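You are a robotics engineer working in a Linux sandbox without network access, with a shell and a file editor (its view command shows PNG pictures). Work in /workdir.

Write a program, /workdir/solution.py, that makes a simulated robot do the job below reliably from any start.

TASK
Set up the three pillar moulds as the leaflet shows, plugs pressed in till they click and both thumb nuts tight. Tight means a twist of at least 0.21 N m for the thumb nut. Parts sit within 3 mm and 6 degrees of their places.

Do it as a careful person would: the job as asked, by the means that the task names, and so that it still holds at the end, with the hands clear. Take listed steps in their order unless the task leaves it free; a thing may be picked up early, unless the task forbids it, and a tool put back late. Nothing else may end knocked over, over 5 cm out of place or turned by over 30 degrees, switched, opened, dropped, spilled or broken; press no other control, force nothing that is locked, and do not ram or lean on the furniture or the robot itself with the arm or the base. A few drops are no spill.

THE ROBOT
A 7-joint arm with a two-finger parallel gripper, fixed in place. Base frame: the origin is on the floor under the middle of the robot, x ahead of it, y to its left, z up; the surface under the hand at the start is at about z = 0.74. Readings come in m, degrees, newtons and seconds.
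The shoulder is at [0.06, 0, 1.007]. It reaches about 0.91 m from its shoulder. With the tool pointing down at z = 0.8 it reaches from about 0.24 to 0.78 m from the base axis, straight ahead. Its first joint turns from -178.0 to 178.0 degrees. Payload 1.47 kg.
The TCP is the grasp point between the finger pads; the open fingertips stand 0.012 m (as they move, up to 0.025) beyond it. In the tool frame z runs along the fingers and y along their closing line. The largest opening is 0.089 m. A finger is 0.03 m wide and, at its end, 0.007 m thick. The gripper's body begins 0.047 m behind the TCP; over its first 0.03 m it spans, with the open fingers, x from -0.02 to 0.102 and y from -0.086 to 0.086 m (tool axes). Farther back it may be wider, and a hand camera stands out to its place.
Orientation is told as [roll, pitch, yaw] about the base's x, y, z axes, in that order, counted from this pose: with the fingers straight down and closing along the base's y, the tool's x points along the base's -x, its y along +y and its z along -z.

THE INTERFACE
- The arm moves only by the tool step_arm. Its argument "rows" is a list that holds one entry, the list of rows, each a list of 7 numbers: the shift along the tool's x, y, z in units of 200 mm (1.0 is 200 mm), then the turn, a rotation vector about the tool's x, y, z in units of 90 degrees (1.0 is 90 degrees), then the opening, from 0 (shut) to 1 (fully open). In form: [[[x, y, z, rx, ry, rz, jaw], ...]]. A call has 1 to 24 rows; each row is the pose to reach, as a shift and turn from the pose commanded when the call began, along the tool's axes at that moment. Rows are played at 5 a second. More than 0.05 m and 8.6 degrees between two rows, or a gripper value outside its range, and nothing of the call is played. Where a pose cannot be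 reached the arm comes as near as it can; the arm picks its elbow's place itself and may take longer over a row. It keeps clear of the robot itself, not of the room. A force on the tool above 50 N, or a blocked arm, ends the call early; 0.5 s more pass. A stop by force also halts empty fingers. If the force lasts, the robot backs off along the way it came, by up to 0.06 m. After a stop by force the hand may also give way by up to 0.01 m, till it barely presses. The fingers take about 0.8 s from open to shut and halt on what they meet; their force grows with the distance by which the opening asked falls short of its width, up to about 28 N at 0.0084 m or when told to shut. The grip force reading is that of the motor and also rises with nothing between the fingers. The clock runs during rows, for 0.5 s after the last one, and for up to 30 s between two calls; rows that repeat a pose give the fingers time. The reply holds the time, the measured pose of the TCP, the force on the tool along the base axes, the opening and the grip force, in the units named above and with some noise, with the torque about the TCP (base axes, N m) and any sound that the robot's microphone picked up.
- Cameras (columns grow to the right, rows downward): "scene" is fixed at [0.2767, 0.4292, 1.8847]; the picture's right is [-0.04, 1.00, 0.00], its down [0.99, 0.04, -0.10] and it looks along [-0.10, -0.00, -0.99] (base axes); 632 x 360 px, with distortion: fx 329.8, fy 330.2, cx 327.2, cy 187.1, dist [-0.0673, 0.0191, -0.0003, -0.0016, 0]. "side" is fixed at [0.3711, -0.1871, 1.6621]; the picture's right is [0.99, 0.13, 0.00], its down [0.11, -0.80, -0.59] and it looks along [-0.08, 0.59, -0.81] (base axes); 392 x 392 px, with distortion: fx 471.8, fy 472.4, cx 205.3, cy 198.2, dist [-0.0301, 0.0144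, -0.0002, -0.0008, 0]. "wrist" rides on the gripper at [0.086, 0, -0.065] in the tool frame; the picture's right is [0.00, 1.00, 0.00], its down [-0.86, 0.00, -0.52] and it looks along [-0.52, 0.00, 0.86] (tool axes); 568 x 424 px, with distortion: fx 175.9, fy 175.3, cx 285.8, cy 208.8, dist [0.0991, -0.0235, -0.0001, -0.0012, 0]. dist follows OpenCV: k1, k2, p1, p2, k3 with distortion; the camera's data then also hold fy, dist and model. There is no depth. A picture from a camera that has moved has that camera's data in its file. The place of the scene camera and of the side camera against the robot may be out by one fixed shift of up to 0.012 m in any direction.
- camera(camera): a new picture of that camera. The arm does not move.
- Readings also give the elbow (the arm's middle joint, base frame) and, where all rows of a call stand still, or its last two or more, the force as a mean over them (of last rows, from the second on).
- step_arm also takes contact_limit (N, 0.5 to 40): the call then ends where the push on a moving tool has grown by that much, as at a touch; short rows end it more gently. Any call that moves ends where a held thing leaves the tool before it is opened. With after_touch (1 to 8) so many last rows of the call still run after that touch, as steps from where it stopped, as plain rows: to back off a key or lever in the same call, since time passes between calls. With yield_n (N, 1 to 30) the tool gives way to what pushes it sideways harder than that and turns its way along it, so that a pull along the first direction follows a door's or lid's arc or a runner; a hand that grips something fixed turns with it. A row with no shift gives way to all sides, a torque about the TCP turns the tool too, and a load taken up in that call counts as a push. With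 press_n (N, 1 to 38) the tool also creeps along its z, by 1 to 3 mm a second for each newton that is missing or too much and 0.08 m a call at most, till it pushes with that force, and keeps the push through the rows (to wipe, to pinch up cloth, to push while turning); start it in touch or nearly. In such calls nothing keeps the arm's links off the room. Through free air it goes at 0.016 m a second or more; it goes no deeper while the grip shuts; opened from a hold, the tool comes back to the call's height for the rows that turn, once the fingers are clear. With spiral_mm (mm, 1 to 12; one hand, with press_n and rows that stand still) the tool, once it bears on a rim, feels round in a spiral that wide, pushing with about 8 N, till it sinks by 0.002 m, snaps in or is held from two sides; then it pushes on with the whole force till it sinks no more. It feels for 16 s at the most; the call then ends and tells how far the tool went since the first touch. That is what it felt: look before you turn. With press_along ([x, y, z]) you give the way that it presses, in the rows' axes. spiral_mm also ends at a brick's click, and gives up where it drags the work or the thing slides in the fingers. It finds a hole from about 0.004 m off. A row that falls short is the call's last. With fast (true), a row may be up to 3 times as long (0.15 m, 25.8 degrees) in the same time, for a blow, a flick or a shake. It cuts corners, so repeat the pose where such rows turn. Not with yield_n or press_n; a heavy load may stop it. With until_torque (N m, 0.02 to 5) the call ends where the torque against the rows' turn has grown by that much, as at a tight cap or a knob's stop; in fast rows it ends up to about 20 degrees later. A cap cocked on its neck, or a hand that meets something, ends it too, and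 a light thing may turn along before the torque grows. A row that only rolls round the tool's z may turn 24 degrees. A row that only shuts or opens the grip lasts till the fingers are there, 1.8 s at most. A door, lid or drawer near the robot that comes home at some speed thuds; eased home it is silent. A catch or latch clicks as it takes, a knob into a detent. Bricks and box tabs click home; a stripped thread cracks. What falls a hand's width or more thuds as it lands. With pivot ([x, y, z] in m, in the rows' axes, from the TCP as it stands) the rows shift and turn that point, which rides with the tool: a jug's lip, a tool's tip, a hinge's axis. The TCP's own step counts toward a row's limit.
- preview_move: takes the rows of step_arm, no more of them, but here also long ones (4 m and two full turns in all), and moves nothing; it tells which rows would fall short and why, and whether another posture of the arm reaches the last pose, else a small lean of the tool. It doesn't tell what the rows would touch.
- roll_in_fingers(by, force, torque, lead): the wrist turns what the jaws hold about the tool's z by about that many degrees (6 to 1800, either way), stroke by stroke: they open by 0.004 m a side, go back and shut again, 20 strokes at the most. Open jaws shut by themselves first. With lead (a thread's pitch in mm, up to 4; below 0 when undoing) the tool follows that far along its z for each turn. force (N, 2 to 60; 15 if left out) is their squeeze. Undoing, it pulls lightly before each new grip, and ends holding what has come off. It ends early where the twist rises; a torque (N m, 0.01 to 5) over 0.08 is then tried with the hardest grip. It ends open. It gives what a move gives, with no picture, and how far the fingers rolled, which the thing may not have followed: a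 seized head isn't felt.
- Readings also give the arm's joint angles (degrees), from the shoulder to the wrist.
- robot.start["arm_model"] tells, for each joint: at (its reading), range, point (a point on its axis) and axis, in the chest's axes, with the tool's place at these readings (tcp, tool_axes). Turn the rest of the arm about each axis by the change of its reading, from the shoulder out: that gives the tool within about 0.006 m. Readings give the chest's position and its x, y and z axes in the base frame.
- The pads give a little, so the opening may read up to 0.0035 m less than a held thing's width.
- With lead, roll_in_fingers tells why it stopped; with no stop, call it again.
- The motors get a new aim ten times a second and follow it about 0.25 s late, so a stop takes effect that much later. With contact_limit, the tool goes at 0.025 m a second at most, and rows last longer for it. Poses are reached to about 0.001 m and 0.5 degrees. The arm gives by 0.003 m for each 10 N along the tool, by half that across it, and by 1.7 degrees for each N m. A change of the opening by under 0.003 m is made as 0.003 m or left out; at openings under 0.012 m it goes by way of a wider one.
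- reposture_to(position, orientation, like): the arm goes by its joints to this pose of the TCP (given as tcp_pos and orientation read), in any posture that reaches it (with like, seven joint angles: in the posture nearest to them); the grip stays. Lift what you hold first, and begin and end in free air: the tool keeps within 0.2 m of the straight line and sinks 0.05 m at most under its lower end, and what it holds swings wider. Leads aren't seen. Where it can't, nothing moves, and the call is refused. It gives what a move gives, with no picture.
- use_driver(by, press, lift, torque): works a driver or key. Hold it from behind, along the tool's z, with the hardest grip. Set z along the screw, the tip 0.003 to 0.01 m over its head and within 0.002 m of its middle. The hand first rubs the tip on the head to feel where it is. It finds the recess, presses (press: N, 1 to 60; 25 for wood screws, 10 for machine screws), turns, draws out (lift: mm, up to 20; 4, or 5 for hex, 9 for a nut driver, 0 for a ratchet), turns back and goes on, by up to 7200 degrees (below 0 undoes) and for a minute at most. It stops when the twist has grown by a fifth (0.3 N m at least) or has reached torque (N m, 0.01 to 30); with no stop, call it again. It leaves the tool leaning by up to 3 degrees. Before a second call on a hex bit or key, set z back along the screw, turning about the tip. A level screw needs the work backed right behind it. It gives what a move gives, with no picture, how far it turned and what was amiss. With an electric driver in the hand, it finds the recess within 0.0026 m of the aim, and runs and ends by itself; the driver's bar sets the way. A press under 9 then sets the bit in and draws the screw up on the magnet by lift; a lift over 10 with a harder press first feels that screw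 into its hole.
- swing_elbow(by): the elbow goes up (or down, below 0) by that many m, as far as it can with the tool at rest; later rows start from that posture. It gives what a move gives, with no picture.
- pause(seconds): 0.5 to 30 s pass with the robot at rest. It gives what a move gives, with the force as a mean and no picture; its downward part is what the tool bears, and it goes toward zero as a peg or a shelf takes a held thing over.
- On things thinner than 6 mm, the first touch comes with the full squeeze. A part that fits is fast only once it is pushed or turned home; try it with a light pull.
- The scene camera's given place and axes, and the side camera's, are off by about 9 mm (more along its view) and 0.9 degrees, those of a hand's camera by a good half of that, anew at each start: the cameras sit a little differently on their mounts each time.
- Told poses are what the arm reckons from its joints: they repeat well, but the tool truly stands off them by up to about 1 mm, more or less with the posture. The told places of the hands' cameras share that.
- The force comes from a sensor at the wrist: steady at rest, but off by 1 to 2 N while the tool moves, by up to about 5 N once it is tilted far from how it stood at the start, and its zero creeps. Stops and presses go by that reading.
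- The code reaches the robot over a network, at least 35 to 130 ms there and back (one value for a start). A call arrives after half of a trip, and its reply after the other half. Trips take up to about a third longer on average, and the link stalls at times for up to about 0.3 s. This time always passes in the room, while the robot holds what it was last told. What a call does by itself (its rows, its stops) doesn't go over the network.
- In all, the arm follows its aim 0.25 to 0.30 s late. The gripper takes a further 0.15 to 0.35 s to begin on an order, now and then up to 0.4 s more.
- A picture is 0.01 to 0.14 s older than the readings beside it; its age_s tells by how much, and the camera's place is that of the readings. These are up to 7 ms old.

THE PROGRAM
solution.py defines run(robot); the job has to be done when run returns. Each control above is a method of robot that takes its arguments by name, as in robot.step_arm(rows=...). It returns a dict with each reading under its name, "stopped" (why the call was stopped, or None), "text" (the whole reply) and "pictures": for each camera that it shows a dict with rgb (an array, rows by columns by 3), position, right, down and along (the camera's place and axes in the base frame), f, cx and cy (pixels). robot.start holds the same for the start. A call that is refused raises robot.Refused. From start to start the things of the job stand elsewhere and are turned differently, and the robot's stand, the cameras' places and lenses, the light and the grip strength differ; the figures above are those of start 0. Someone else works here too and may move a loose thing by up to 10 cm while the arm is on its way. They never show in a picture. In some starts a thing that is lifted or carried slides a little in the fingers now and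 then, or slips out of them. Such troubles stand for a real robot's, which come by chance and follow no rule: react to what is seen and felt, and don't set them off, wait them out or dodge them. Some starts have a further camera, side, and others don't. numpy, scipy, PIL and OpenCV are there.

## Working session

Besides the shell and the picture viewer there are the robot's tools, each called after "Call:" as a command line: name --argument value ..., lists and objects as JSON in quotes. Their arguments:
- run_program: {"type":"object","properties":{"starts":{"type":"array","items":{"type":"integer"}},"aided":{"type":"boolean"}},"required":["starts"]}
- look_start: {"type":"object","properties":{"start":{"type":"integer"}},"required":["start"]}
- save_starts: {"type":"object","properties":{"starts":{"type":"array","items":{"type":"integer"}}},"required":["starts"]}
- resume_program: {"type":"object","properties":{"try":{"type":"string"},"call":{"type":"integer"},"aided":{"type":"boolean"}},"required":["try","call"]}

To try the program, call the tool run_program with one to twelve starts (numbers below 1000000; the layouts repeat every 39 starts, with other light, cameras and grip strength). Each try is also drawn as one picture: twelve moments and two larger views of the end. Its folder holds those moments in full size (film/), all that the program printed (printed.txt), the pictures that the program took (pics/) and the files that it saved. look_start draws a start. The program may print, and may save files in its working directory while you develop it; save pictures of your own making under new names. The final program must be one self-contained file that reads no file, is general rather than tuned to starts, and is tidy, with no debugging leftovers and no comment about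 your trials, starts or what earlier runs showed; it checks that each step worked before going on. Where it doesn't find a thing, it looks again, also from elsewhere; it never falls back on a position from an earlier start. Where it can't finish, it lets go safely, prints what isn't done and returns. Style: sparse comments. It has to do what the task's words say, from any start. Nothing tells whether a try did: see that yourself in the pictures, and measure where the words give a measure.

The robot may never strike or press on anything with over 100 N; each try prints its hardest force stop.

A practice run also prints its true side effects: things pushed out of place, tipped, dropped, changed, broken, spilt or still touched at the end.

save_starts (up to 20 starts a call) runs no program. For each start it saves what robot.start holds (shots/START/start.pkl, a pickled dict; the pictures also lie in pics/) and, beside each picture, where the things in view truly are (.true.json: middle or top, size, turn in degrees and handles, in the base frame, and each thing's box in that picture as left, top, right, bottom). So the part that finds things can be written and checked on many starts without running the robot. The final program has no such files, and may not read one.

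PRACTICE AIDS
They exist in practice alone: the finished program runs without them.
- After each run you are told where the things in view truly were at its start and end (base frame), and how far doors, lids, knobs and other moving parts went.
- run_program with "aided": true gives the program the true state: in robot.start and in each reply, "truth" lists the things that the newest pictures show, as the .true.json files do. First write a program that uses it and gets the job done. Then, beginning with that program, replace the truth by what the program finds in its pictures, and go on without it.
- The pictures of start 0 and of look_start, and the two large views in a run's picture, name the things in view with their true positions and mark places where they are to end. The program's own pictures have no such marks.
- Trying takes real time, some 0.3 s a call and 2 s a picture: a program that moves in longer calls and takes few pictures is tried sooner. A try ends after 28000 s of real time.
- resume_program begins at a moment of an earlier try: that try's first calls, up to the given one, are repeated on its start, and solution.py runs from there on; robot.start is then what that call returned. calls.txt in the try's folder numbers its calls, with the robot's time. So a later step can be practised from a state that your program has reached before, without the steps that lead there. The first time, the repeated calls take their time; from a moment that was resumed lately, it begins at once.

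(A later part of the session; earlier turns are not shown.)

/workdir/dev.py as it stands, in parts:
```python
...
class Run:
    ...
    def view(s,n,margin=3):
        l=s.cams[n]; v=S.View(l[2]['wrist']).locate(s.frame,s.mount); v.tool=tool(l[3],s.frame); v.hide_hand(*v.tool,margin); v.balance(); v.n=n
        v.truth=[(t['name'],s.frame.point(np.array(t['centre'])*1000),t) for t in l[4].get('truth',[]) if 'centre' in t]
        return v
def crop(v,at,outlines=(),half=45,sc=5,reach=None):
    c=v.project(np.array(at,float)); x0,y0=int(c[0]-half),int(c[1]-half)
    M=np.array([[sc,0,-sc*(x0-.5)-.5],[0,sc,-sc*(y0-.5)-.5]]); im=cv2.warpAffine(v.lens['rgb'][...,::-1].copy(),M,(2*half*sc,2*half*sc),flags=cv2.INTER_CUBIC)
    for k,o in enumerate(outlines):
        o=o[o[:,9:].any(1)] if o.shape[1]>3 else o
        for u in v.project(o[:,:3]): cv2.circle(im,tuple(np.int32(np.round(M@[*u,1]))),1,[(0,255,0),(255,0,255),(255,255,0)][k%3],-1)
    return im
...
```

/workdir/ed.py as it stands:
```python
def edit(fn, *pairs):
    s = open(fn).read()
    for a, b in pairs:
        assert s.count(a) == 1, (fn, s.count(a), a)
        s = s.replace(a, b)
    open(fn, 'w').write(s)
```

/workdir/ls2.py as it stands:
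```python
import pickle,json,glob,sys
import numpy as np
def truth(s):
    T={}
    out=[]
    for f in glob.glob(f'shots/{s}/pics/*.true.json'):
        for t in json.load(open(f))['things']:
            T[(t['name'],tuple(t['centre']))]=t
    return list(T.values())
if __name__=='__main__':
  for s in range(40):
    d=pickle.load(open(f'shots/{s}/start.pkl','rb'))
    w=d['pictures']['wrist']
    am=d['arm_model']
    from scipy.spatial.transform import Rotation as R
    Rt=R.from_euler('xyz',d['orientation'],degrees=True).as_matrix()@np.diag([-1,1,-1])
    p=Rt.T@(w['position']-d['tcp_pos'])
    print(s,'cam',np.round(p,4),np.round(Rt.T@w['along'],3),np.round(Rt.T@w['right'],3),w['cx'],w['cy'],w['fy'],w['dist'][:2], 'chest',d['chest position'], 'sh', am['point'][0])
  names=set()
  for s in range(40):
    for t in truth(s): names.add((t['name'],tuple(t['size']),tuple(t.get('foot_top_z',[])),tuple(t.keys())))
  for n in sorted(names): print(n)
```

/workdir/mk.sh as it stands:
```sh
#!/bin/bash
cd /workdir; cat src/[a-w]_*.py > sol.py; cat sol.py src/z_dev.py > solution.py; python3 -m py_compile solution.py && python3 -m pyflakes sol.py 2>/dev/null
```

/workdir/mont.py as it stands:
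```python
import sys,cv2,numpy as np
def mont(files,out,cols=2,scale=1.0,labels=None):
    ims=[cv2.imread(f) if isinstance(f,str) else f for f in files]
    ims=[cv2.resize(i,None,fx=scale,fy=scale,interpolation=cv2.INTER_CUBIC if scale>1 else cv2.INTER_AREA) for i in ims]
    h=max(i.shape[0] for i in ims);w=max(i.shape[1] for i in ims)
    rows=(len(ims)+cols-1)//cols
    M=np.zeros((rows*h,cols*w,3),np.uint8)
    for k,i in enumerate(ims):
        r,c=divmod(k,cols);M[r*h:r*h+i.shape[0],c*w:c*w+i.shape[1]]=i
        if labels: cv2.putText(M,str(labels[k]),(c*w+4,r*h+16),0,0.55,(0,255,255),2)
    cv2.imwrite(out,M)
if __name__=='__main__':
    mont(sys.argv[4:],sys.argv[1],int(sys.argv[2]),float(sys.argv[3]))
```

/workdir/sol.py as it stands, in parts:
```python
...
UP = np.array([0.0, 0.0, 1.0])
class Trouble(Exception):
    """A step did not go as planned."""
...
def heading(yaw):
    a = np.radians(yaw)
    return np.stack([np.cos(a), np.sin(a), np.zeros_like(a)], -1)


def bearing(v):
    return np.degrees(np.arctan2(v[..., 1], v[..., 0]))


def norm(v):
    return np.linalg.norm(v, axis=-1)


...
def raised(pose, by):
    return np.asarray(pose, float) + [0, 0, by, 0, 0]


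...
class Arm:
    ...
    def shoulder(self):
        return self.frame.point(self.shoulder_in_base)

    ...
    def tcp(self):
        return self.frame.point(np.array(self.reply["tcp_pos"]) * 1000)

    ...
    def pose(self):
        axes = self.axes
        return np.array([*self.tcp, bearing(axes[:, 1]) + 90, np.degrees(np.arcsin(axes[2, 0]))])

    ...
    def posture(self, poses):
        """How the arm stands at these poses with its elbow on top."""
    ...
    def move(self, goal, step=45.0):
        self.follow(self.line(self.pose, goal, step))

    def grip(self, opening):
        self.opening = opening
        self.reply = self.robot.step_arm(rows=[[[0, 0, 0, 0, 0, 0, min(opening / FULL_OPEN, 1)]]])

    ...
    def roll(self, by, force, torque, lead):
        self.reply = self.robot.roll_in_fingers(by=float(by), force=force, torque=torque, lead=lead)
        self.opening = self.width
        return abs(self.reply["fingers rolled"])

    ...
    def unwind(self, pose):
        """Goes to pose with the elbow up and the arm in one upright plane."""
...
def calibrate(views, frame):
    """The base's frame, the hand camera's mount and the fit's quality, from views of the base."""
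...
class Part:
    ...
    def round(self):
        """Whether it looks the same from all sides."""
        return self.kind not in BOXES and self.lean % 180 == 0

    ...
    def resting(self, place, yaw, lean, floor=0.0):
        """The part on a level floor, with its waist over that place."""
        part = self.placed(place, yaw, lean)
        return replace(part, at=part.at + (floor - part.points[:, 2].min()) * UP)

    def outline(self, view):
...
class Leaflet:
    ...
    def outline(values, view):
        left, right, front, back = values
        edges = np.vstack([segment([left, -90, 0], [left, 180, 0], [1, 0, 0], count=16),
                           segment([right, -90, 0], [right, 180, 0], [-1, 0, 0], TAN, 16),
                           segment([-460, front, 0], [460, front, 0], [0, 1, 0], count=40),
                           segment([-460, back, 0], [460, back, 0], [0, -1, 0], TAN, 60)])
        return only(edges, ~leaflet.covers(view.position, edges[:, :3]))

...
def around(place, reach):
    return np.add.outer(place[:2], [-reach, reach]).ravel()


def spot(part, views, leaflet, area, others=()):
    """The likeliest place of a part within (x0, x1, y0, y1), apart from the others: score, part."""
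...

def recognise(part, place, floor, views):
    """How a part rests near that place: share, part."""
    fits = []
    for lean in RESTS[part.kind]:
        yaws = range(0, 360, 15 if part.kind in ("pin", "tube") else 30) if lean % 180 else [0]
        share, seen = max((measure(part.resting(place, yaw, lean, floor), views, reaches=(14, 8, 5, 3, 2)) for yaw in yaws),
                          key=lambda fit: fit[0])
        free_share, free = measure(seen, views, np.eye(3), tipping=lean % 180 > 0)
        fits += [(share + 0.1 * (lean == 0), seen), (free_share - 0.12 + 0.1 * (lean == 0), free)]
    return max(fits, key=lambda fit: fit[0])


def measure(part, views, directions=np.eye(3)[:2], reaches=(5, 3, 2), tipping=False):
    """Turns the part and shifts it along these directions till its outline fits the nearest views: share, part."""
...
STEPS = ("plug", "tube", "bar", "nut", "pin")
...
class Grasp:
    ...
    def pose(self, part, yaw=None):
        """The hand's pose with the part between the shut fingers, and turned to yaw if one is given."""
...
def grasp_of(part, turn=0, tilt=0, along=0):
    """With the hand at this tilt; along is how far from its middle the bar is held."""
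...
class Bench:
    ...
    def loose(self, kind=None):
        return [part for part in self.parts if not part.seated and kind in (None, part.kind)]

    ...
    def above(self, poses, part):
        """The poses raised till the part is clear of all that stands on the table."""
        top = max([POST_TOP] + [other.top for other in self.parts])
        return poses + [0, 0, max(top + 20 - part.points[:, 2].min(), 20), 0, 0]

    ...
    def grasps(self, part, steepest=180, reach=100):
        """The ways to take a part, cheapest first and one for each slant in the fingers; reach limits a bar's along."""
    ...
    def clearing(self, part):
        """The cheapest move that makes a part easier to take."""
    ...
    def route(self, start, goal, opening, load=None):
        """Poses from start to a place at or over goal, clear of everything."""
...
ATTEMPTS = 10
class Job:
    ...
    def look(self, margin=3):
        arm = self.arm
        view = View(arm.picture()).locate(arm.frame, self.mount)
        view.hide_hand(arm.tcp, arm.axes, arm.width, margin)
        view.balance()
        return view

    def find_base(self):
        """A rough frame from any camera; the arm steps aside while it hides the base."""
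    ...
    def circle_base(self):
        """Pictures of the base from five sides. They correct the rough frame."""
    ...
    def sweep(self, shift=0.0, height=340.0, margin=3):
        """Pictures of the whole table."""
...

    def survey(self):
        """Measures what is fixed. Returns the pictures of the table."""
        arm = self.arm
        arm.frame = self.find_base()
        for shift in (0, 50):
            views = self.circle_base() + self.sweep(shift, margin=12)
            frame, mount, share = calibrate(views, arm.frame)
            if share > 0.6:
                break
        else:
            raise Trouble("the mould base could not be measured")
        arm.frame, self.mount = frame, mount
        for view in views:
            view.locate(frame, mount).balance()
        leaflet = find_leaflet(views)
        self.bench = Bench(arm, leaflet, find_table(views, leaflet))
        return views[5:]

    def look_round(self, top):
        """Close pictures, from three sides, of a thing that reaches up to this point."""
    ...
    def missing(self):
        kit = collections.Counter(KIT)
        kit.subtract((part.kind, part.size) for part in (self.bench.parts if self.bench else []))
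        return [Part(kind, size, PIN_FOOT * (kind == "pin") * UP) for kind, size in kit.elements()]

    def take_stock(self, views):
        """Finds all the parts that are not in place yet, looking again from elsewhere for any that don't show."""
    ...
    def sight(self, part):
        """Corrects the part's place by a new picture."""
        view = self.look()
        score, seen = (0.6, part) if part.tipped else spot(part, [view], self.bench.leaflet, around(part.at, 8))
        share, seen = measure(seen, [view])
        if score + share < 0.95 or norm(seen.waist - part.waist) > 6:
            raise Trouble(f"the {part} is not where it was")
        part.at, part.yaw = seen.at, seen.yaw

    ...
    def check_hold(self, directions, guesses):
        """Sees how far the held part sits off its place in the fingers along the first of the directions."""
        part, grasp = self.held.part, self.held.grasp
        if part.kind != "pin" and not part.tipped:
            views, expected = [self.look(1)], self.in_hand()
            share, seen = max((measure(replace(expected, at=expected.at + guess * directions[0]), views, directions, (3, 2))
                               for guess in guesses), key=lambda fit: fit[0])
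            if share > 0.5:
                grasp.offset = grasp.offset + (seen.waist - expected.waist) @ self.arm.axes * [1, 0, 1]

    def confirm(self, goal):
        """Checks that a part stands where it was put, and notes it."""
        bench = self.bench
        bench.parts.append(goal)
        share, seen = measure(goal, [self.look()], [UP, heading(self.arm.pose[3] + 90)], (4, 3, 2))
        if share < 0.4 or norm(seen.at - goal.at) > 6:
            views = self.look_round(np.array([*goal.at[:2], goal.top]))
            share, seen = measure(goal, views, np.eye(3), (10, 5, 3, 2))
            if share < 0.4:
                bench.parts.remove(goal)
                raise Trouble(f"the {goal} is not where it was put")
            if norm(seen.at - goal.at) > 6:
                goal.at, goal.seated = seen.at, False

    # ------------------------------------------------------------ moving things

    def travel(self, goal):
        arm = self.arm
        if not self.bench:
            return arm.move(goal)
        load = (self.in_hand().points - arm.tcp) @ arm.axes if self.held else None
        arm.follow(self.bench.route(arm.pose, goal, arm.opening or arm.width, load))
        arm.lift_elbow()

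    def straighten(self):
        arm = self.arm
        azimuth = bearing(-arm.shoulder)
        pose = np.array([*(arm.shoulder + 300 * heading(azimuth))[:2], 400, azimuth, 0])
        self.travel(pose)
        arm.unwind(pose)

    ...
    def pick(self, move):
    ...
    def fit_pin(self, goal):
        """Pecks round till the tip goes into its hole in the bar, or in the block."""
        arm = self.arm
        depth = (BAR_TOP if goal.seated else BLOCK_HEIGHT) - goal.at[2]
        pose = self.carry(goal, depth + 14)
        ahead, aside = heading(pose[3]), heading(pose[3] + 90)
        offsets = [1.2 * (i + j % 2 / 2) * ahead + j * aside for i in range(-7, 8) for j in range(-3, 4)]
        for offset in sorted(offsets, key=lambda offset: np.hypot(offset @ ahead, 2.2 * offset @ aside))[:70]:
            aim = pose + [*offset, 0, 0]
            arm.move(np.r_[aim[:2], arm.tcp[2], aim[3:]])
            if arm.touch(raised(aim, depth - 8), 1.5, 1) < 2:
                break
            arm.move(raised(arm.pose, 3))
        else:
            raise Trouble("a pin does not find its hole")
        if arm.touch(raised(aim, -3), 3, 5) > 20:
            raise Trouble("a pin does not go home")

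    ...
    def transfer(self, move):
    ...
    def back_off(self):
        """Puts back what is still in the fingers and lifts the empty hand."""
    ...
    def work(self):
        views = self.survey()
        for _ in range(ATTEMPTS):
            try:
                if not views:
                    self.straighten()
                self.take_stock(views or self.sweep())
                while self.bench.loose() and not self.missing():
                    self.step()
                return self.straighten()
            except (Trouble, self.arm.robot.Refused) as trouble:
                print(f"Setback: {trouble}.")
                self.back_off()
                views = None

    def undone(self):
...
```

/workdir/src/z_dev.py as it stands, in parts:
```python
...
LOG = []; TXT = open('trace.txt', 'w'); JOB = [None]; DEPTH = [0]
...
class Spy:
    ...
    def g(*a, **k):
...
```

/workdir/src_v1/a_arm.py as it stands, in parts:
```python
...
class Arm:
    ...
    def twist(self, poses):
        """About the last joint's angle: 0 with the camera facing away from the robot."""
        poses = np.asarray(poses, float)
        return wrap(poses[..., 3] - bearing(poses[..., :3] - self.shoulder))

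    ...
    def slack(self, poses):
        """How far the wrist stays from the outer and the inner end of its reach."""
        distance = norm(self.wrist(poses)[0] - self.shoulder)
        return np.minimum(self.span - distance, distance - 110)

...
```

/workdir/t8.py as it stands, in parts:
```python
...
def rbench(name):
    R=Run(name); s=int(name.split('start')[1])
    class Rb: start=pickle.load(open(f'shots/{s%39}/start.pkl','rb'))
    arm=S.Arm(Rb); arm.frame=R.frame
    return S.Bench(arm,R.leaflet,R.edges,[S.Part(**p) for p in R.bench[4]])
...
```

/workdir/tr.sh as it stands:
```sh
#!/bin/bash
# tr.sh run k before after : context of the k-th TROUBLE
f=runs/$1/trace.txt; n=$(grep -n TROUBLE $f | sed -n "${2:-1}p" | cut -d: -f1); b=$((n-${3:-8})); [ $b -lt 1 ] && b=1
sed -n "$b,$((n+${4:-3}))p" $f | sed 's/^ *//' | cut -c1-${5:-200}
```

```bash
cd /workdir && cat > /tmp/e6.py <<'EOF'
import sys, re; sys.path.insert(0, '/workdir')
from ed import edit
edit('src/e_job.py',
 ('''        score, seen = (0.6, part) if part.tipped else spot(part, [view], self.bench.leaflet, around(part.at, 8))
        share, seen = measure(seen, [view])
        if score + share < 0.95 or norm(seen.waist - part.waist) > 6:
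''', '''        share, seen = measure(part, [view])
        if not part.tipped:
            score, spotted = spot(part, [view], self.bench.leaflet, around(part.at, 8))
            other_share, other = measure(spotted, [view])
            if other_share + score - 0.5 > share:
                share, seen = other_share + score - 0.5, other
        if share < 0.45 or norm(seen.waist - part.waist) > 6:
'''),
 ('''        share, seen = measure(goal, [self.look()], [UP, heading(self.arm.pose[3] + 90)], (4, 3, 2))
        if share < 0.4 or norm(seen.at - goal.at) > 6:
            views = self.look_round(np.array([*goal.at[:2], goal.top]))
            share, seen = measure(goal, views, np.eye(3), (10, 5, 3, 2))
            if share < 0.4:
                bench.parts.remove(goal)
                raise Trouble(f"the {goal} is not where it was put")
            if norm(seen.at - goal.at) > 6:
                goal.at, goal.seated = seen.at, False
''', '''        share, seen = measure(goal, [self.look()], [UP, heading(self.arm.pose[3] + 90)], (4, 3, 2))
        if share < 0.4 or astray(seen):
            views = self.look_round(np.array([*goal.at[:2], goal.top]))
            share, seen = best_fit(measure(replace(goal, at=goal.at + rise * UP), views, np.eye(3), (8, 5, 3, 2))
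                                   for rise in range(0, 50, 10))
            if share < 0.4:
                bench.parts.remove(goal)
                raise Trouble(f"the {goal} is not where it was put")
            if astray(seen):
                goal.at, goal.seated = seen.at, False
'''),
 ('''and notes it."""
        bench = self.bench
        bench.parts.append(goal)
''', '''and notes it."""
        def astray(part):
            return norm(part.at - goal.at) > 6 or part.at[2] - goal.at[2] > 3 and part.kind != "nut"

        bench = self.bench
        bench.parts.append(goal)
'''),
 ('''            share, seen = max((measure(replace(expected, at=expected.at + guess * directions[0]), views, directions, (3, 2))
                               for guess in guesses), key=lambda fit: fit[0])
''', '''            share, seen = best_fit(measure(replace(expected, at=expected.at + guess * directions[0]), views, directions, (3, 2))
                                   for guess in guesses)
'''),
 ("raised(aim, -3), 3, 5) > 20:", "raised(aim, -3), 3, 5) > 45:"),
 ('''        arm.frame = self.find_base()
        for shift in (0, 50):
            views = self.circle_base() + self.sweep(shift, margin=12)
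            frame, mount, share = calibrate(views, arm.frame)
            if share > 0.6:
                break
        else:
''', '''        arm.unwind(arm.pose)
        views = self.circle_base() + self.sweep(shift, margin=12)
        frame, mount, share = calibrate(views, arm.frame)
        if share < 0.6:
'''),
 ("    def survey(self):", "    def survey(self, shift):"),
 ('''        views = self.survey()
        for _ in range(ATTEMPTS):
            try:
                if not views:
                    self.straighten()
                self.take_stock(views or self.sweep())
''', '''        self.arm.frame = self.find_base()
        for attempt in range(ATTEMPTS):
            try:
                if self.bench:
                    self.straighten()
                    self.take_stock(self.sweep())
                else:
                    self.take_stock(self.survey(shift=50 * (attempt % 2)))
'''),
 ("                self.back_off()\n                views = None\n", "                self.back_off()\n"))
edit('src/c_things.py',
 ('''        share, seen = max((measure(part.resting(place, yaw, lean, floor), views, reaches=(14, 8, 5, 3, 2)) for yaw in yaws),
                          key=lambda fit: fit[0])
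''', '''        share, seen = best_fit(measure(part.resting(place, yaw, lean, floor), views, reaches=(14, 8, 5, 3, 2)) for yaw in yaws)
'''),
 ("    return max(fits, key=lambda fit: fit[0])\n", "    return best_fit(fits)\n"),
 ("def recognise(", "def best_fit(fits):\n    return max(fits, key=lambda fit: fit[0])\n\n\ndef recognise("))
EOF
python3 /tmp/e6.py; ./mk.sh
cat > src/x_drop.py <<'EOF'

def _work(self):
    self.arm.frame = self.find_base(); self.take_stock(self.survey(0)); arm, bench = self.arm, self.bench
    rng = np.random.default_rng(int(abs(arm.shoulder[0]) * 10))
    todo = [rng.choice(bench.loose(k)) for k in DROP]
    for part in dict.fromkeys(todo):
        m = next(bench.grasps(part, 20), None)
        if not m: continue
        try:
            if arm.wound: self.straighten()
            self.pick(m)
            x = np.clip(part.at[0], -380, 380) if abs(part.at[0]) > 230 else 280 * np.sign(part.at[0])
            if part.kind == 'pin': x = 400
            goal = np.array([x, 20, {'pin': 150, 'tube': 110}.get(part.kind, 90), 0, 0.]); goal[3] = bearing(goal[:3] - arm.shoulder)
            self.travel(goal); goal = arm.pose; goal[4] = rng.uniform(45, 60); arm.move(goal)
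            arm.grip(80)
        except Trouble as t: print(t)
        self.held = None; arm.opening = 60; arm.move(raised(arm.pose, max(0, 220 - arm.tcp[2])))
    stale = True; stuck = []
    for _ in range(14):
        try:
            if stale:
                self.straighten(); self.take_stock(self.sweep()); stale = False
                print('stock', [(str(p), round(p.lean)) for p in bench.loose() if p.lean], 'missing', [str(p) for p in self.missing()])
            moves = [m for m in (bench.clearing(p) for p in bench.loose() if p.lean and p.kind != 'pin') if m]
            if not moves: break
            if arm.wound: self.straighten()
            m = moves[0]; self.transfer(m); print(m.part, round(m.part.lean), '>', round(m.goal.lean), '=', round(bench.parts[-1].lean), end='; ')
        except Trouble as t:
            print('T', t); self.back_off(); stale = True
    print('end', [(str(p), round(p.lean)) for p in bench.loose() if p.lean], [(t['name'], t['tilt']) for t in {(t['name'], t['size'][0]): t for l in LOG if l[1] == 'cam' for t in l[4].get('truth', []) if 'tilt' in t}.values() if t['tilt'] > 5 and t['name'].split()[-1] in STEPS])
Job.work = _work
Job.undone = lambda self: []
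DROP = ('plug', 'plug', 'tube', 'nut', 'nut')
EOF
cat sol.py src/z_dev.py src/x_drop.py > solution.py
```

```text
(no output)
```

Call:
run_program --starts '[20,25,26,27]' --aided true

```text
start 20: the program ran to its end; ended at 658 s after 261 calls; force stops 0; side effects: none; picture: runs/023_start20/film.png
truly, at the start (base frame, m): slim mould tube middle [0.854, -0.17, 0.78], turned -179.0 degrees; wick pin middle [0.304, -0.535, 0.806], turned 55.0 degrees; medium mould tube middle [0.727, -0.006, 0.78], turned -100.0 degrees; wick pin middle [0.281, -0.567, 0.806], turned 55.0 degrees; wide mould tube middle [0.809, -0.053, 0.78], turned 117.0 degrees; wick pin middle [0.258, -0.6, 0.806], turned 55.0 degrees; wick bar middle [0.225, -0.499, 0.747], turned -136.0 degrees; mould plug middle [0.781, -0.214, 0.752], turned -120.0 degrees; mould plug middle [0.587, -0.168, 0.752], turned -124.0 degrees; mould plug middle [0.699, -0.119, 0.752], turned -17.0 degrees; thumb nut middle [0.221, -0.693, 0.747], turned -63.0 degrees; thumb nut middle [0.399, -0.613, 0.747], turned 40.0 degrees
truly, at the end (base frame, m): slim mould tube middle [0.854, -0.17, 0.78], turned -179.0 degrees; wick pin middle [0.304, -0.535, 0.806], turned 55.0 degrees; medium mould tube middle [0.727, -0.006, 0.78], turned -100.0 degrees; wick pin middle [0.281, -0.567, 0.806], turned 55.0 degrees; wide mould tube middle [0.809, -0.053, 0.78], turned 117.0 degrees; wick pin middle [0.258, -0.6, 0.806], turned 55.0 degrees; wick bar middle [0.225, -0.499, 0.747], turned -136.0 degrees; mould plug middle [0.622, -0.221, 0.752], turned -76.0 degrees; mould plug middle [0.587, -0.168, 0.752], turned -124.0 degrees; mould plug middle [0.661, -0.104, 0.752], turned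 -21.0 degrees; thumb nut middle [0.695, -0.046, 0.754], turned 44.0 degrees; thumb nut middle [0.149, -0.62, 0.747], turned 53.0 degrees; blue tape gun middle [0.727, 0.311, 0.769], turned -35.0 degrees; mould leaflet middle [0.581, -0.405, 0.89], turned -130.0 degrees
stopped in row 5: the held thing left the tool; the commanded pose is now the measured one
stock [('nut', 180), ('nut', 180)] missing []
nut 180 > -90 = 90; nut 180 > -90 = 90; T stopped in row 8: the held thing left the tool; the commanded pose is now the measured one
stock [('nut', 90)] missing []
end [('nut', 90)] []
Done.
t 658 cpu 73

start 25: the program ran to its end; ended at 637 s after 274 calls; force stops 0; side effects: none; picture: runs/023_start25/film.png
truly, at the start (base frame, m): slim mould tube middle [0.466, 0.383, 0.78], turned -166.0 degrees; wick pin middle [0.623, 0.262, 0.806], turned 135.0 degrees; medium mould tube middle [0.233, 0.727, 0.78], turned -152.0 degrees; wick pin middle [0.651, 0.234, 0.806], turned 135.0 degrees; wide mould tube middle [0.152, 0.664, 0.78], turned -128.0 degrees; wick pin middle [0.679, 0.205, 0.806], turned 135.0 degrees; wick bar middle [0.403, 0.261, 0.747], turned 144.0 degrees; mould plug middle [0.224, 0.604, 0.752], turned -34.0 degrees; mould plug middle [0.303, 0.664, 0.752], turned 166.0 degrees; mould plug middle [0.197, 0.5, 0.752], turned -129.0 degrees; thumb nut middle [0.656, 0.12, 0.747], turned 131.0 degrees; thumb nut middle [0.612, 0.151, 0.747], turned -73.0 degrees; mould leaflet middle [0.491, 0.491, 0.89], turned -45.0 degrees
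truly, at the end (base frame, m): slim mould tube middle [0.466, 0.383, 0.78], turned -166.0 degrees; wick pin middle [0.623, 0.262, 0.806], turned 135.0 degrees; medium mould tube middle [0.233, 0.728, 0.78], turned -152.0 degrees; wick pin middle [0.651, 0.234, 0.806], turned 135.0 degrees; wide mould tube middle [0.139, 0.701, 0.78], turned -124.0 degrees; wick pin middle [0.679, 0.205, 0.806], turned 135.0 degrees; wick bar middle [0.403, 0.261, 0.747], turned 144.0 degrees; mould plug middle [0.241, 0.689, 0.752], turned -31.0 degrees; mould plug middle [0.304, 0.664, 0.752], turned 166.0 degrees; mould plug middle [0.262, 0.689, 0.764], turned 60.0 degrees; thumb nut middle [0.71, 0.119, 0.747], turned 142.0 degrees; thumb nut middle [0.649, 0.174, 0.747], turned -68.0 degrees; pin block middle [0.651, 0.235, 0.76], turned -45.0 degrees; post block middle [0.799, -0.233, 0.754], turned -45.0 degrees; top frame middle [0.636, -0.247, 0.746], turned -42.0 degrees; mould leaflet middle [0.491, 0.491, 0.89], turned -45.0 degrees
the nut is not where it was
stock [('blue plug', 130)] missing ['yellow plug']
end [('blue plug', 130)] [('mould plug', 180), ('mould plug', 133)]
Done.
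t 636 cpu 66

start 26: the program ran to its end; ended at 99 s after 62 calls; force stops 0; side effects: none; picture: runs/023_start26/film.png
truly, at the start (base frame, m): slim mould tube middle [0.105, 0.628, 0.78], turned 121.0 degrees; wick pin middle [0.531, 0.181, 0.806], turned 143.0 degrees; medium mould tube middle [0.115, 0.491, 0.78], turned -123.0 degrees; wick pin middle [0.563, 0.157, 0.806], turned 143.0 degrees; wide mould tube middle [0.141, 0.723, 0.78], turned 137.0 degrees; wick pin middle [0.595, 0.133, 0.806], turned 143.0 degrees; wick bar middle [0.499, 0.095, 0.747], turned -47.0 degrees; mould plug middle [0.237, 0.64, 0.752], turned -1.0 degrees; mould plug middle [0.192, 0.574, 0.752], turned -99.0 degrees; mould plug middle [0.193, 0.383, 0.752], turned -95.0 degrees; thumb nut middle [0.738, 0.152, 0.747], turned 111.0 degrees; thumb nut middle [0.647, 0.171, 0.747], turned 78.0 degrees; mould leaflet middle [0.469, 0.421, 0.89], turned -47.0 degrees; pin block middle [0.563, 0.158, 0.76], turned -37.0 degrees
truly, at the end (base frame, m): slim mould tube middle [0.105, 0.628, 0.78], turned 121.0 degrees; wick pin middle [0.531, 0.181, 0.806], turned 143.0 degrees; medium mould tube middle [0.16, 0.565, 0.787], turned 176.0 degrees; wick pin middle [0.563, 0.157, 0.806], turned 143.0 degrees; wide mould tube middle [0.141, 0.723, 0.78], turned 137.0 degrees; wick pin middle [0.595, 0.133, 0.806], turned 143.0 degrees; wick bar middle [0.499, 0.095, 0.747], turned -47.0 degrees; mould plug middle [0.237, 0.64, 0.752], turned -1.0 degrees; mould plug middle [0.201, 0.574, 0.752], turned -92.0 degrees; mould plug middle [0.151, 0.555, 0.752], turned -64.0 degrees; thumb nut middle [0.738, 0.152, 0.747], turned 111.0 degrees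; thumb nut middle [0.647, 0.171, 0.747], turned 78.0 degrees; pin block middle [0.563, 0.158, 0.76], turned -37.0 degrees; corner post middle [0.711, -0.216, 0.81], turned -45.0 degrees; corner post middle [0.746, -0.251, 0.81], turned -45.0 degrees; top frame middle [0.601, -0.283, 0.746], turned -42.0 degrees
the red plug is not where it was
a pose is out of reach
Stopped: a pose is out of reach.
Done.
t 99 cpu 11

start 27: the program ran to its end; ended at 1059 s after 409 calls; force stops 0; side effects: none; picture: runs/023_start27/film.png
truly, at the start (base frame, m): slim mould tube middle [0.185, 0.414, 0.78], turned -12.0 degrees; wick pin middle [0.417, 0.28, 0.806], turned 148.0 degrees; medium mould tube middle [0.2, 0.704, 0.78], turned -137.0 degrees; wick pin middle [0.451, 0.258, 0.806], turned 148.0 degrees; wide mould tube middle [0.017, 0.767, 0.78], turned -113.0 degrees; wick pin middle [0.485, 0.237, 0.806], turned 148.0 degrees; wick bar middle [0.461, 0.136, 0.747], turned -46.0 degrees; mould plug middle [0.065, 0.54, 0.752], turned 1.0 degrees; mould plug middle [0.12, 0.6, 0.752], turned -42.0 degrees; mould plug middle [0.085, 0.683, 0.752], turned -109.0 degrees; thumb nut middle [0.298, 0.299, 0.747], turned -99.0 degrees; thumb nut middle [0.525, 0.153, 0.747], turned 94.0 degrees; mould leaflet middle [0.371, 0.499, 0.89], turned -47.0 degrees; pin block middle [0.451, 0.259, 0.76], turned -32.0 degrees
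truly, at the end (base frame, m): slim mould tube middle [0.185, 0.414, 0.78], turned -12.0 degrees; wick pin middle [0.417, 0.28, 0.806], turned 148.0 degrees; medium mould tube middle [0.2, 0.704, 0.78], turned -137.0 degrees; wick pin middle [0.451, 0.258, 0.806], turned 148.0 degrees; wide mould tube middle [0.017, 0.767, 0.78], turned -113.0 degrees; wick pin middle [0.483, 0.238, 0.806], turned 146.0 degrees; wick bar middle [0.461, 0.136, 0.747], turned -46.0 degrees; mould plug middle [-0.006, 0.649, 0.752], turned -145.0 degrees; mould plug middle [0.118, 0.599, 0.752], turned -45.0 degrees; mould plug middle [0.088, 0.513, 0.752], turned 29.0 degrees; thumb nut middle [0.588, 0.264, 0.747], turned -129.0 degrees; thumb nut middle [0.57, 0.176, 0.747], turned 103.0 degrees; blue tape gun middle [-0.382, 0.656, 0.769], turned 55.0 degrees; mould leaflet middle [0.371, 0.499, 0.89], turned -47.0 degrees
stock [('yellow plug', 180), ('blue plug', 180), ('nut', 180)] missing []
yellow plug 180 > -113 = 113; blue plug 180 > 113 = 113; nut 180 > -90 = 90; yellow plug 113 > 24 = 180; blue plug 113 > 24 = 0; nut 90 > 18 = 0; yellow plug 180 > -113 = 180; yellow plug 180 > -113 = 180; T the yellow plug is not where it was put
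stock [] missing []
end [] []
Done.
t 1059 cpu 118
```

```bash
cd /workdir && ./tr.sh 023_start26 2 6 12 260; echo; grep -n "> transfer\|recognise\|> let_go\|> set_down" -A0 runs/023_start27/trace.txt | grep -v "^--" | sed 's/  */ /g' | cut -c1-150; n=$(grep -n "> transfer" runs/023_start27/trace.txt | sed -n 4p | cut -d: -f1); sed -n "$n,$((n+42))p" runs/023_start27/trace.txt | sed 's/  */ /g' | cut -c1-140
```

```text
.#57 t86 step  p[-265.4   19.7  109.8  123.7   50.4] w43.2 F[-0.1  0.5 -0.7] q[101 -27 -14  18]  
.#58 t88 step  p[-265.3   20.   110.2  123.7   50.4] w79.5 F[-0.3  0.   0.3] q[101 -26 -14  18]  
.#59 t89 step  p[-265.4   20.4  220.1  123.7   50.2] w59.7 F[0.  0.2 0.3] q[106 -29  -8   7]  
> pick M(nut[414.8 144.4   0.    0. ] y-80 turn0 slant-5 c5 -> None)
.#60 t96 step  p[264.1  -6.4 177.4 -34.7  11.2] w39.6 F[ 0.   0.2 -0.1] q[ 19   9 163 -69]  
!#61 t98 step  p[390.6 -15.1 177.3 -73.    1.4] w39.6 F[ 0.   0.  -0.1] q[  3  23 158 -50]  {'out of reach, approached': 'row 6 (row 6: joint 6 at its end (1 is at the shoulder); short by 0.024 m and 7.0 degrees)'}
TROUBLE a pose is out of reach
!#62 t99 step  p[389.3 -16.4 193.6 -72.9   1.2] w59.7 F[-0.4  0.2 -0.6] q[  3  23 158 -50]  {'out of reach, approached': 'row 1 (row 1: joint 6 at its end (1 is at the shoulder); short by 0.026 m and 1.0 degrees)'}
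leaflet Leaflet(at=array([33. , 96.8,  0. ]), yaw=-2) edges [-485.5  485.5 -114.1  207.5] shoulder [  42.8 -442.7  267. ] mount [-0.8 -0.4 -5.6  2.3  4.9 -1.2]

232: = recognise (0.91 yellow plug[-238.4 81. 24.3 0. 180. ])
249: = recognise (0.62 blue plug[-355. 115.9 23.1 0. 180. ])
265: = recognise (0.94 nut[426. 107.7 15.2 0. 180. ])
278: = recognise (1.10 nut[378.1 42.3 0. 0. ])
279:> transfer M(yellow plug[-238.4 81. 24.3 0. 180. ] y-120 turn0 slant165 c11 -> yellow plug[-357.5 -65.9 22.5 45. -113. ])
297: > set_down yellow plug[-357.5 -65.9 22.5 45. -113. ]
304: > let_go yellow plug[-357.5 -65.9 22.5 45. -113. ]
320: = recognise (0.86 yellow plug[-360.6 -61.6 22.5 219.8 113. ])
321:> transfer M(blue plug[-355. 115.9 23.1 0. 180. ] y165 turn0 slant-160 c12 -> blue plug[-284.1 -43.9 29.9 -150. 113. ])
337: > set_down blue plug[-284.1 -43.9 29.9 -150. 113. ]
343: > let_go blue plug[-284.1 -43.9 29.9 -150. 113. ]
358: = recognise (0.73 blue plug[-285.1 -45. 29.9 215.2 113. ])
359:> transfer M(nut[426. 107.7 15.2 0. 180. ] y-10 turn0 slant150 c16 -> nut[429.3 12.8 13.6 120. -90. ])
377: > set_down nut[429.3 12.8 13.6 120. -90. ]
384: > let_go nut[429.3 12.8 13.6 120. -90. ]
399: = recognise (0.90 nut[424.8 10.2 13.6 300.8 90. ])
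400:> transfer M(yellow plug[-360.6 -61.6 22.5 219.8 113. ] y220 turn180 slant83 c20 -> yellow plug[-402.7 -62.7 5.2 -120. 24. ])
418: > set_down yellow plug[-402.7 -62.7 5.2 -120. 24. ]
425: > let_go yellow plug[-402.7 -62.7 5.2 -120. 24. ]
442: = recognise (0.82 yellow plug[-407.6 -75.1 24.3 0. 180. ])
443:> transfer M(blue plug[-285.1 -45. 29.9 215.2 113. ] y215 turn180 slant83 c20 -> blue plug[-204.7 -60.1 8.4 -165. 24. ])
459: > set_down blue plug[-204.7 -60.1 8.4 -165. 24. ]
465: > let_go blue plug[-204.7 -60.1 8.4 -165. 24. ]
481: = recognise (0.94 blue plug[-200.7 -60.2 0. 0. ])
482:> transfer M(nut[424.8 10.2 13.6 300.8 90. ] y301 turn180 slant75 c9 -> nut[327.3 120.3 2.3 -15. 18. ])
499: > set_down nut[327.3 120.3 2.3 -15. 18. ]
505: > let_go nut[327.3 120.3 2.3 -15. 18. ]
523: = recognise (1.07 nut[328.9 118. 0. 0. ])
524:> transfer M(yellow plug[-407.6 -75.1 24.3 0. 180. ] y70 turn0 slant170 c6 -> yellow plug[-380.5 -67.5 22.5 60. -113. ])
542: > set_down yellow plug[-380.5 -67.5 22.5 60. -113. ]
548: > let_go yellow plug[-380.5 -67.5 22.5 60. -113. ]
567: = recognise (0.78 yellow plug[-374.9 -41.7 24.3 0. 180. ])
568:> transfer M(yellow plug[-374.9 -41.7 24.3 0. 180. ] y-150 turn0 slant170 c6 -> yellow plug[-380.5 -67.5 22.5 60. -113. ])
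585: > set_down yellow plug[-380.5 -67.5 22.5 60. -113. ]
591: > let_go yellow plug[-380.5 -67.5 22.5 60. -113. ]
609: = recognise (0.78 yellow plug[-360. -51.3 24.3 0. 180. ])
610:> transfer M(yellow plug[-360. -51.3 24.3 0. 180. ] y-175 turn0 slant170 c5 -> yellow plug[-380.5 -67.5 22.5 60. -113. ])
628: > set_down yellow plug[-380.5 -67.5 22.5 60. -113. ]
634: > let_go yellow plug[-380.5 -67.5 22.5 60. -113. ]
652: = recognise (0.22 yellow plug[-372.4 -52.1 0. 0. ])
715: = recognise (1.09 yellow plug[-363.5 -30.4 0. 0. ])
> transfer M(yellow plug[-360.6 -61.6 22.5 219.8 113. ] y220 turn180 slant83 c20 -> yellow plug[-402.7 -62.7 5.2 -120. 24. ])
 > pick M(yellow plug[-360.6 -61.6 22.5 219.8 113. ] y220 turn180 slant83 c20 -> yellow plug[-402.7 -62.7 5.2 -120. 24. ])
 .#222 t561 step p[-273.6 -46.3 173.4 52.5 -26.2] w49.1 F[-0.9 -0.4 -0.4] q[52 39 6 77] 
 .#223 t563 step p[-350. -53.3 186. 39.7 -29.9] w49.1 F[-1. 0. 0.2] q[59 38 10 91] 
 !#224 t564 swin {'by': 0.2} p[-349.7 -53.2 185.9 39.8 -29.9] w49.1 F[-0.8 -0.3 0.1] T-0.06 q[66 28 16 87] {'out of reach, approached': 'row
 > sight yellow plug[-360.6 -61.6 22.5 219.8 113. ]
 #225 cam TRUE mould plug [-351.9 -54.3 18. ] rel [ 81.6 -0.1 146.7] tilt 114 yaw 115
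 = measure (0.85 yellow plug[-361.2 -61.5 22.5 218.8 113. ])
 > reach_down [-350.4 -52.9 90.3 398.8 -30. ] yellow plug[-361.2 -61.5 22.5 218.8 113. ]
 !#226 t569 step {'contact_limit': 5} p[-350.4 -52.9 90. 38.8 -30. ] w49.1 F[-1. -0.4 0.3] q[67 27 16 83] 
 > sight yellow plug[-361.2 -61.5 22.5 218.8 113. ]
 #227 cam TRUE mould plug [-351.9 -54.3 18. ] rel [34.3 0.2 63.4] tilt 114 yaw 115
 = measure (0.81 yellow plug[-361.1 -61.7 22.5 219. 113. ])
 .#228 t570 step p[-350.5 -53.3 78.3 39.1 -30.1] w49.1 F[-1.1 -0.3 0. ] q[67 27 16 83] 
 > reach_down [-350.4 -53. 38. 399. -30. ] yellow plug[-361.1 -61.7 22.5 219. 113. ]
 !#229 t573 step {'contact_limit': 5} p[-350.2 -52.2 38. 39. -30.1] w49.1 F[-1.1 -0.5 0. ] q[68 26 16 81] 
 .#230 t575 step p[-350.2 -52.3 38.1 39. -30.1] w37.5 F[-1. -0.3 0. ] q[68 26 16 81] 
 > check_hold ([0.8 0.6 0. ] [-0.6 0.8 0. ]) (0 -3 3)
 > set_down yellow plug[-402.7 -62.7 5.2 -120. 24. ]
 > carry yellow plug[-402.7 -62.7 5.2 -120. 24. ] 10
 .#231 t580 step p[-410.6 -76.8 45.2 60.1 59.4] w37.5 F[ 0.4 -2.7 -0.2] q[107 25 -78 129] 
 !#232 t581 swin {'by': 0.2} p[-410.4 -76.3 45.3 60.1 59.3] w37.5 F[ 0.3 -2.2 0.4] T0.30 q[107 25 -78 129] {'out of reach, approached': 'row
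 > check_hold ([-0. -0. -1.] [-0.9 0.5 0. ]) (0 4 8 12)
 .#233 t582 step p[-410.8 -76.1 35.5 60.1 58.8] w37.5 F[ 0.2 -2.5 0.2] q[107 25 -78 129] 
 !#234 t584 step {'contact_limit': 3.0} p[-410.4 -76.2 25. 60.2 59. ] w37.5 F[ 0.4 -2.8 1.2] q[108 24 -78 129] 8: TOUCH 
 > let_go yellow plug[-402.7 -62.7 5.2 -120. 24. ]
 .#235 t585 step p[-410.4 -76.2 25. 60.1 58.9] w49.7 F[ 0.2 -2.6 0.6] q[108 24 -78 129] 
 .#236 t587 step p[-410.1 -76.3 84.2 60.1 59.3] w49.7 F[ 0.3 -2.3 0.7] q[107 24 -76 127] 
 > examine yellow plug[-402.7 -62.7 5.2 -120. 24. ] [-400.5 -58.9 15. ]
 > look_round [-400.5 -58.9 34.3]
 .#237 t593 step p[-403.6 -64.5 176.8 189.6 9.7] w38.9 F[-0.7 -0.6 -0.2] q[ 60 65 -44 -24] 
 .#238 t595 step p[-401.5 -60.1 176.7 239.8 -10.2] w38.9 F[-0.4 -1.1 -0.4] q[ 73 62 -58 -70] 
 !#239 t596 swin {'by': 0.2} p[-400.9 -59.4 177.2 239.6 -10.2] w38.9 F[-0.2 -1.4 -0.4] T0.01 q[ 87 29 -31 -79] {'out of reach, approached': 
 !#240 t602 step {'contact_limit': 5} p[-402. -60.7 86.3 240.3 -10.3] w38.9 F[-0.4 -0.9 -0.4] q[ 87 25 -32 -77] 
 #241 cam TRUE mould plug [-407. -74.1 12. ] rel [27.2 -2. 70.6] tilt 0 yaw -177
 .#242 t608 step p[-400. -42.5 175.1 115.3 -6.4] w38.9 F[-0.6 -0.6 -0.6] q[93 12 -7 30] 
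 .#243 t610 step p[-399.3 -57.6 176.6 44.8 -10.4] w38.9 F[-0.9 -0.6 -0.4] q[93 5 7 95] 
 !#244 t616 step {'contact_limit': 5} p[-399.1 -57.5 86.5 44.9 -10. ] w38.9 F[-0.7 -0.9 -0.3] q[93 5 7 93] 
 #245 cam TRUE mould plug [-407. -74.1 12. ] rel [-4.1 6.4 76.3] tilt 0 yaw -177
 .#246 t620 step p[-400.2 -60.2 177.1 150.4 10. ] w38.9 F[-0.4 -0.8 -0.2] q[ 85 20 -13 1] 
 !#247 t626 step {'contact_limit': 5} p[-399.4 -59.9 85.8 149.8 9.9] w38.9 F[-0.5 -0.9 0.1] q[ 85 18 -15 3] 
 #248 cam TRUE mould plug [-407. -74.1 12. ] rel [-13.2 -15.8 72.7] tilt 0 yaw -177
 = recognise (0.82 yellow plug[-407.6 -75.1 24.3 0. 180. ])
```

```bash
cd /workdir && cat > t14.py <<'EOF'
from dev import *
def exams(pattern):
    for f in sorted(glob.glob(f'runs/{pattern}/trace.txt')):
        txt=open(f).read()
        if '> examine' not in txt: continue
        R=Run(f.split('/')[1])
        for blk in txt.split('> examine ')[1:]:
            blk=blk.split('= recognise')[0]; head=blk.split('\n')[0]
            m=re.match(r'(?:(\w+) )?(\w+)\[.*?\] \[(.*)\]',head); size={'yellow':0,'red':1,'blue':2,'slim':0,'medium':1,'wide':2,None:0}[m[1]]
            place=np.array(m[3].split(),float); V=[R.view(int(n)) for n in re.findall(r'#(\d+) cam',blk)]
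            T=[t for v in V for t in v.truth if t[0].endswith(m[2]) and S.norm((t[1]-place)[:2])<(70 if m[2]=='pin' else 35)]
            yield f.split('/')[1],R,S.Part(m[2],size),place,V,(min(T,key=lambda t:S.norm(t[1]-place)) if T else None)
if __name__=='__main__':
    rows=[]
    for name,R,p,place,V,t in exams('023*'):
        if p.kind=='plug' and t and t[2]['tilt'] in(0,180) and len(V)==3:
            c=t[1]*[1,1,0]; up,dn=(S.measure(p.resting(c,0,l),V) for l in(0,180))
            print(name,p,t[2]['tilt'],'up %.2f down %.2f'%(up[0],dn[0]),'place off %.0f'%S.norm((place-c)[:2]))
            rows.append(np.hstack([crop(v,t[1],[(dn if t[2]['tilt'] else up)[1].outline(v)] if k==2 else [],half=40,sc=2) for k,v in enumerate(V)]))
    while len(rows)%2: rows.append(rows[0]*0)
    cv2.imwrite('o.png',np.vstack([np.hstack(rows[i:i+2]) for i in range(0,len(rows),2)]))
EOF
python3 t14.py
```

```text
023_start25 blue plug 180 up 0.10 down 0.08 place off 18
023_start25 yellow plug 180 up 0.26 down 0.44 place off 9
023_start25 yellow plug 180 up 0.23 down 0.40 place off 9
023_start25 yellow plug 180 up 0.24 down 0.44 place off 8
023_start27 yellow plug 0 up 1.00 down 0.82 place off 17
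023_start27 blue plug 0 up 0.82 down 0.70 place off 1
023_start27 yellow plug 0 up 1.00 down 0.79 place off 17
023_start27 yellow plug 0 up 1.00 down 0.77 place off 17
023_start27 yellow plug 0 up 1.00 down 0.79 place off 31
023_start27 yellow plug 0 up 0.99 down 0.88 place off 0
```

View /workdir/o.png

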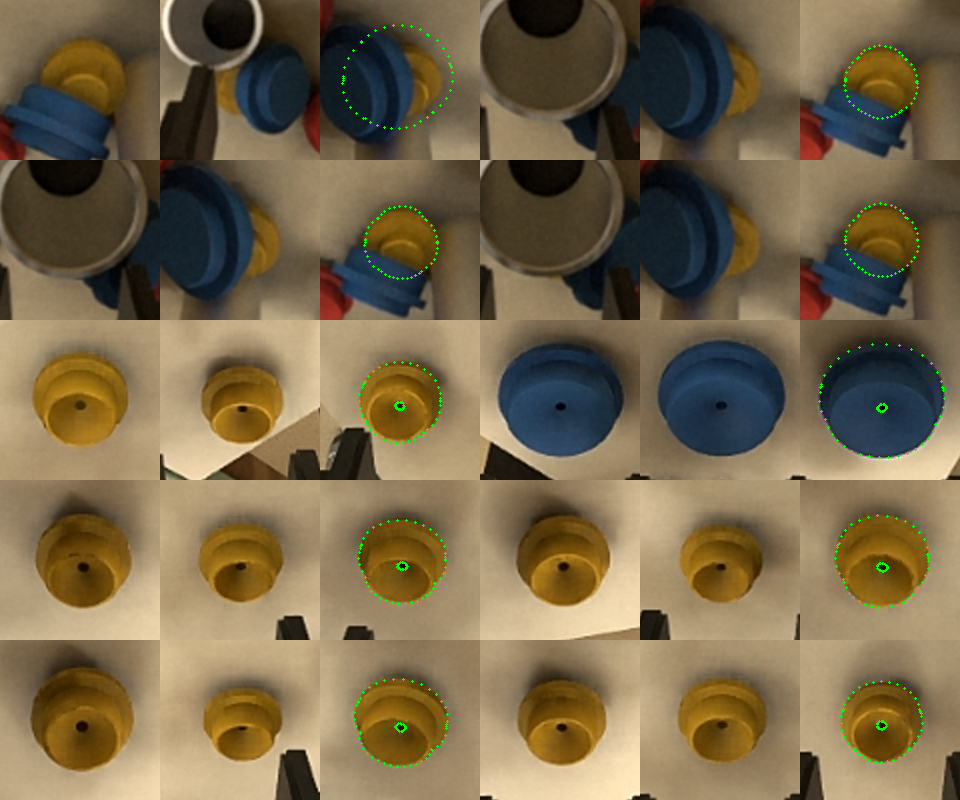

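```bash
cd /workdir && cat > t13.py <<'EOF'
from t8 import *
b=rbench('023_start26'); arm=b.arm
n=[p for p in b.loose('nut') if p.at[0]>400][0]; g=S.grasp_of(n,0,-5)
P=np.array(b.route(np.array([-265.4,20.4,220.1,123.7,50.2]),b.above(g.pose(n,-80),n),39.2))
o=arm.posture(P)
for k,p in enumerate(P): print(k,p.round(),'bend %.0f roll %.0f twist %.0f slack %.0f'%(o.bend[k],o.roll[k],o.twist[k],o.slack[k]))
EOF
python3 t13.py; python3 - <<'EOF'
import re,glob,numpy as np
for f in sorted(glob.glob('/workdir/runs/02[1-3]*/trace.txt')):
    Q=np.array([m.split() for m in re.findall(r' q\[(.*?)\]',open(f).read())],float); print(f[14:26],abs(Q).max(0),(abs(Q[:,2])>60).sum(),end=' | ')
EOF
```

```text
0 [-265.   20.  220.  124.   50.] bend 8 roll 0 twist 0 slack 200
1 [-265.   20.  220.  124.   50.] bend 8 roll 0 twist 0 slack 200
2 [-240.   19.  220.  116.   48.] bend 10 roll -20 twist -23 slack 208
3 [-215.   18.  195.  109.   46.] bend 11 roll -43 twist -50 slack 227
4 [-190.   16.  178.  101.   45.] bend 11 roll -61 twist -70 slack 256
5 [-165.   15.  178.   94.   43.] bend 13 roll -69 twist -82 slack 251
6 [-139.   14.  178.   86.   41.] bend 18 roll -68 twist -87 slack 231
7 [-114.   13.  179.   78.   39.] bend 22 roll -64 twist -89 slack 222
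8 [-89.  11. 179.  71.  37.] bend 27 roll -59 twist -89 slack 219
9 [-64.  10. 179.  63.  35.] bend 31 roll -54 twist -90 slack 220
10 [-39.   9. 179.  56.  33.] bend 35 roll -49 twist -90 slack 224
11 [-13.   7. 179.  48.  32.] bend 38 roll -45 twist -91 slack 229
12 [ 12.   6. 179.  41.  30.] bend 41 roll -42 twist -92 slack 236
13 [ 37.   5. 179.  33.  28.] bend 44 roll -38 twist -93 slack 244
14 [ 62.   3. 179.  26.  26.] bend 47 roll -35 twist -95 slack 253
15 [ 87.   2. 178.  18.  24.] bend 49 roll -32 twist -96 slack 262
16 [113.   1. 178.  11.  22.] bend 51 roll -29 twist -97 slack 267
17 [138.  -1. 178.   3.  20.] bend 53 roll -26 twist -99 slack 256
18 [163.  -2. 178.  -5.  19.] bend 54 roll -23 twist -101 slack 245
19 [188.  -3. 178. -12.  17.] bend 56 roll -20 twist -103 slack 234
20 [213.  -5. 178. -20.  15.] bend 57 roll -18 twist -104 slack 222
21 [239.  -6. 178. -27.  13.] bend 58 roll -15 twist -107 slack 210
22 [264.  -7. 178. -35.  11.] bend 60 roll -13 twist -109 slack 198
23 [289.  -8. 178. -42.   9.] bend 60 roll -10 twist -112 slack 187
24 [314. -10. 178. -50.   7.] bend 61 roll -8 twist -115 slack 175
25 [339. -11. 178. -57.   6.] bend 61 roll -6 twist -118 slack 164
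26 [365. -12. 178. -65.   4.] bend 62 roll -4 twist -121 slack 153
27 [390. -14. 178. -72.   2.] bend 62 roll -2 twist -125 slack 143
28 [415. -15. 178. -80.   0.] bend 61 roll -0 twist -129 slack 133
29 [415.  25. 178. -80.  -1.] bend 63 roll 1 twist -131 slack 108
30 [415.  64. 178. -80.  -2.] bend 65 roll 2 twist -132 slack 81
31 [415. 104. 178. -80.  -4.] bend 68 roll 3 twist -134 slack 55
32 [415. 144. 178. -80.  -5.] bend 73 roll 4 twist -136 slack 27
021_start17/ [160. 169.  83. 141.] 4 | 021_start4/t [103.  41.  36. 144.] 0 | 022_start11/ [111.  52.  36. 125.] 0 | 022_start15/ [ 50.  36.  28. 149.] 0 | 022_start16/ [ 44.  32.  19. 167.] 0 | 022_start19/ [ 85.  45.  28. 161.] 0 | 022_start20/ [110.  45.  86. 176.] 1 | 022_start21/ [108.  26.  22. 113.] 0 | 022_start22/ [ 92.  50.  24. 117.] 0 | 022_start23/ [ 58.  51.  68. 155.] 6 | 022_start24/ [ 45.  33.  21. 151.] 0 | 022_start29/ [110.  72.  44. 154.] 0 | 022_start35/ [110. 111.  76. 173.] 1 | 022_start6/t [ 85.  42.  21. 162.] 0 | 023_start20/ [174. 153.  80. 164.] 10 | 023_start25/ [115.  52.  48. 148.] 0 | 023_start26/ [112.  55. 163. 147.] 3 | 023_start27/ [123.  65.  78. 152.] 26 | 
```

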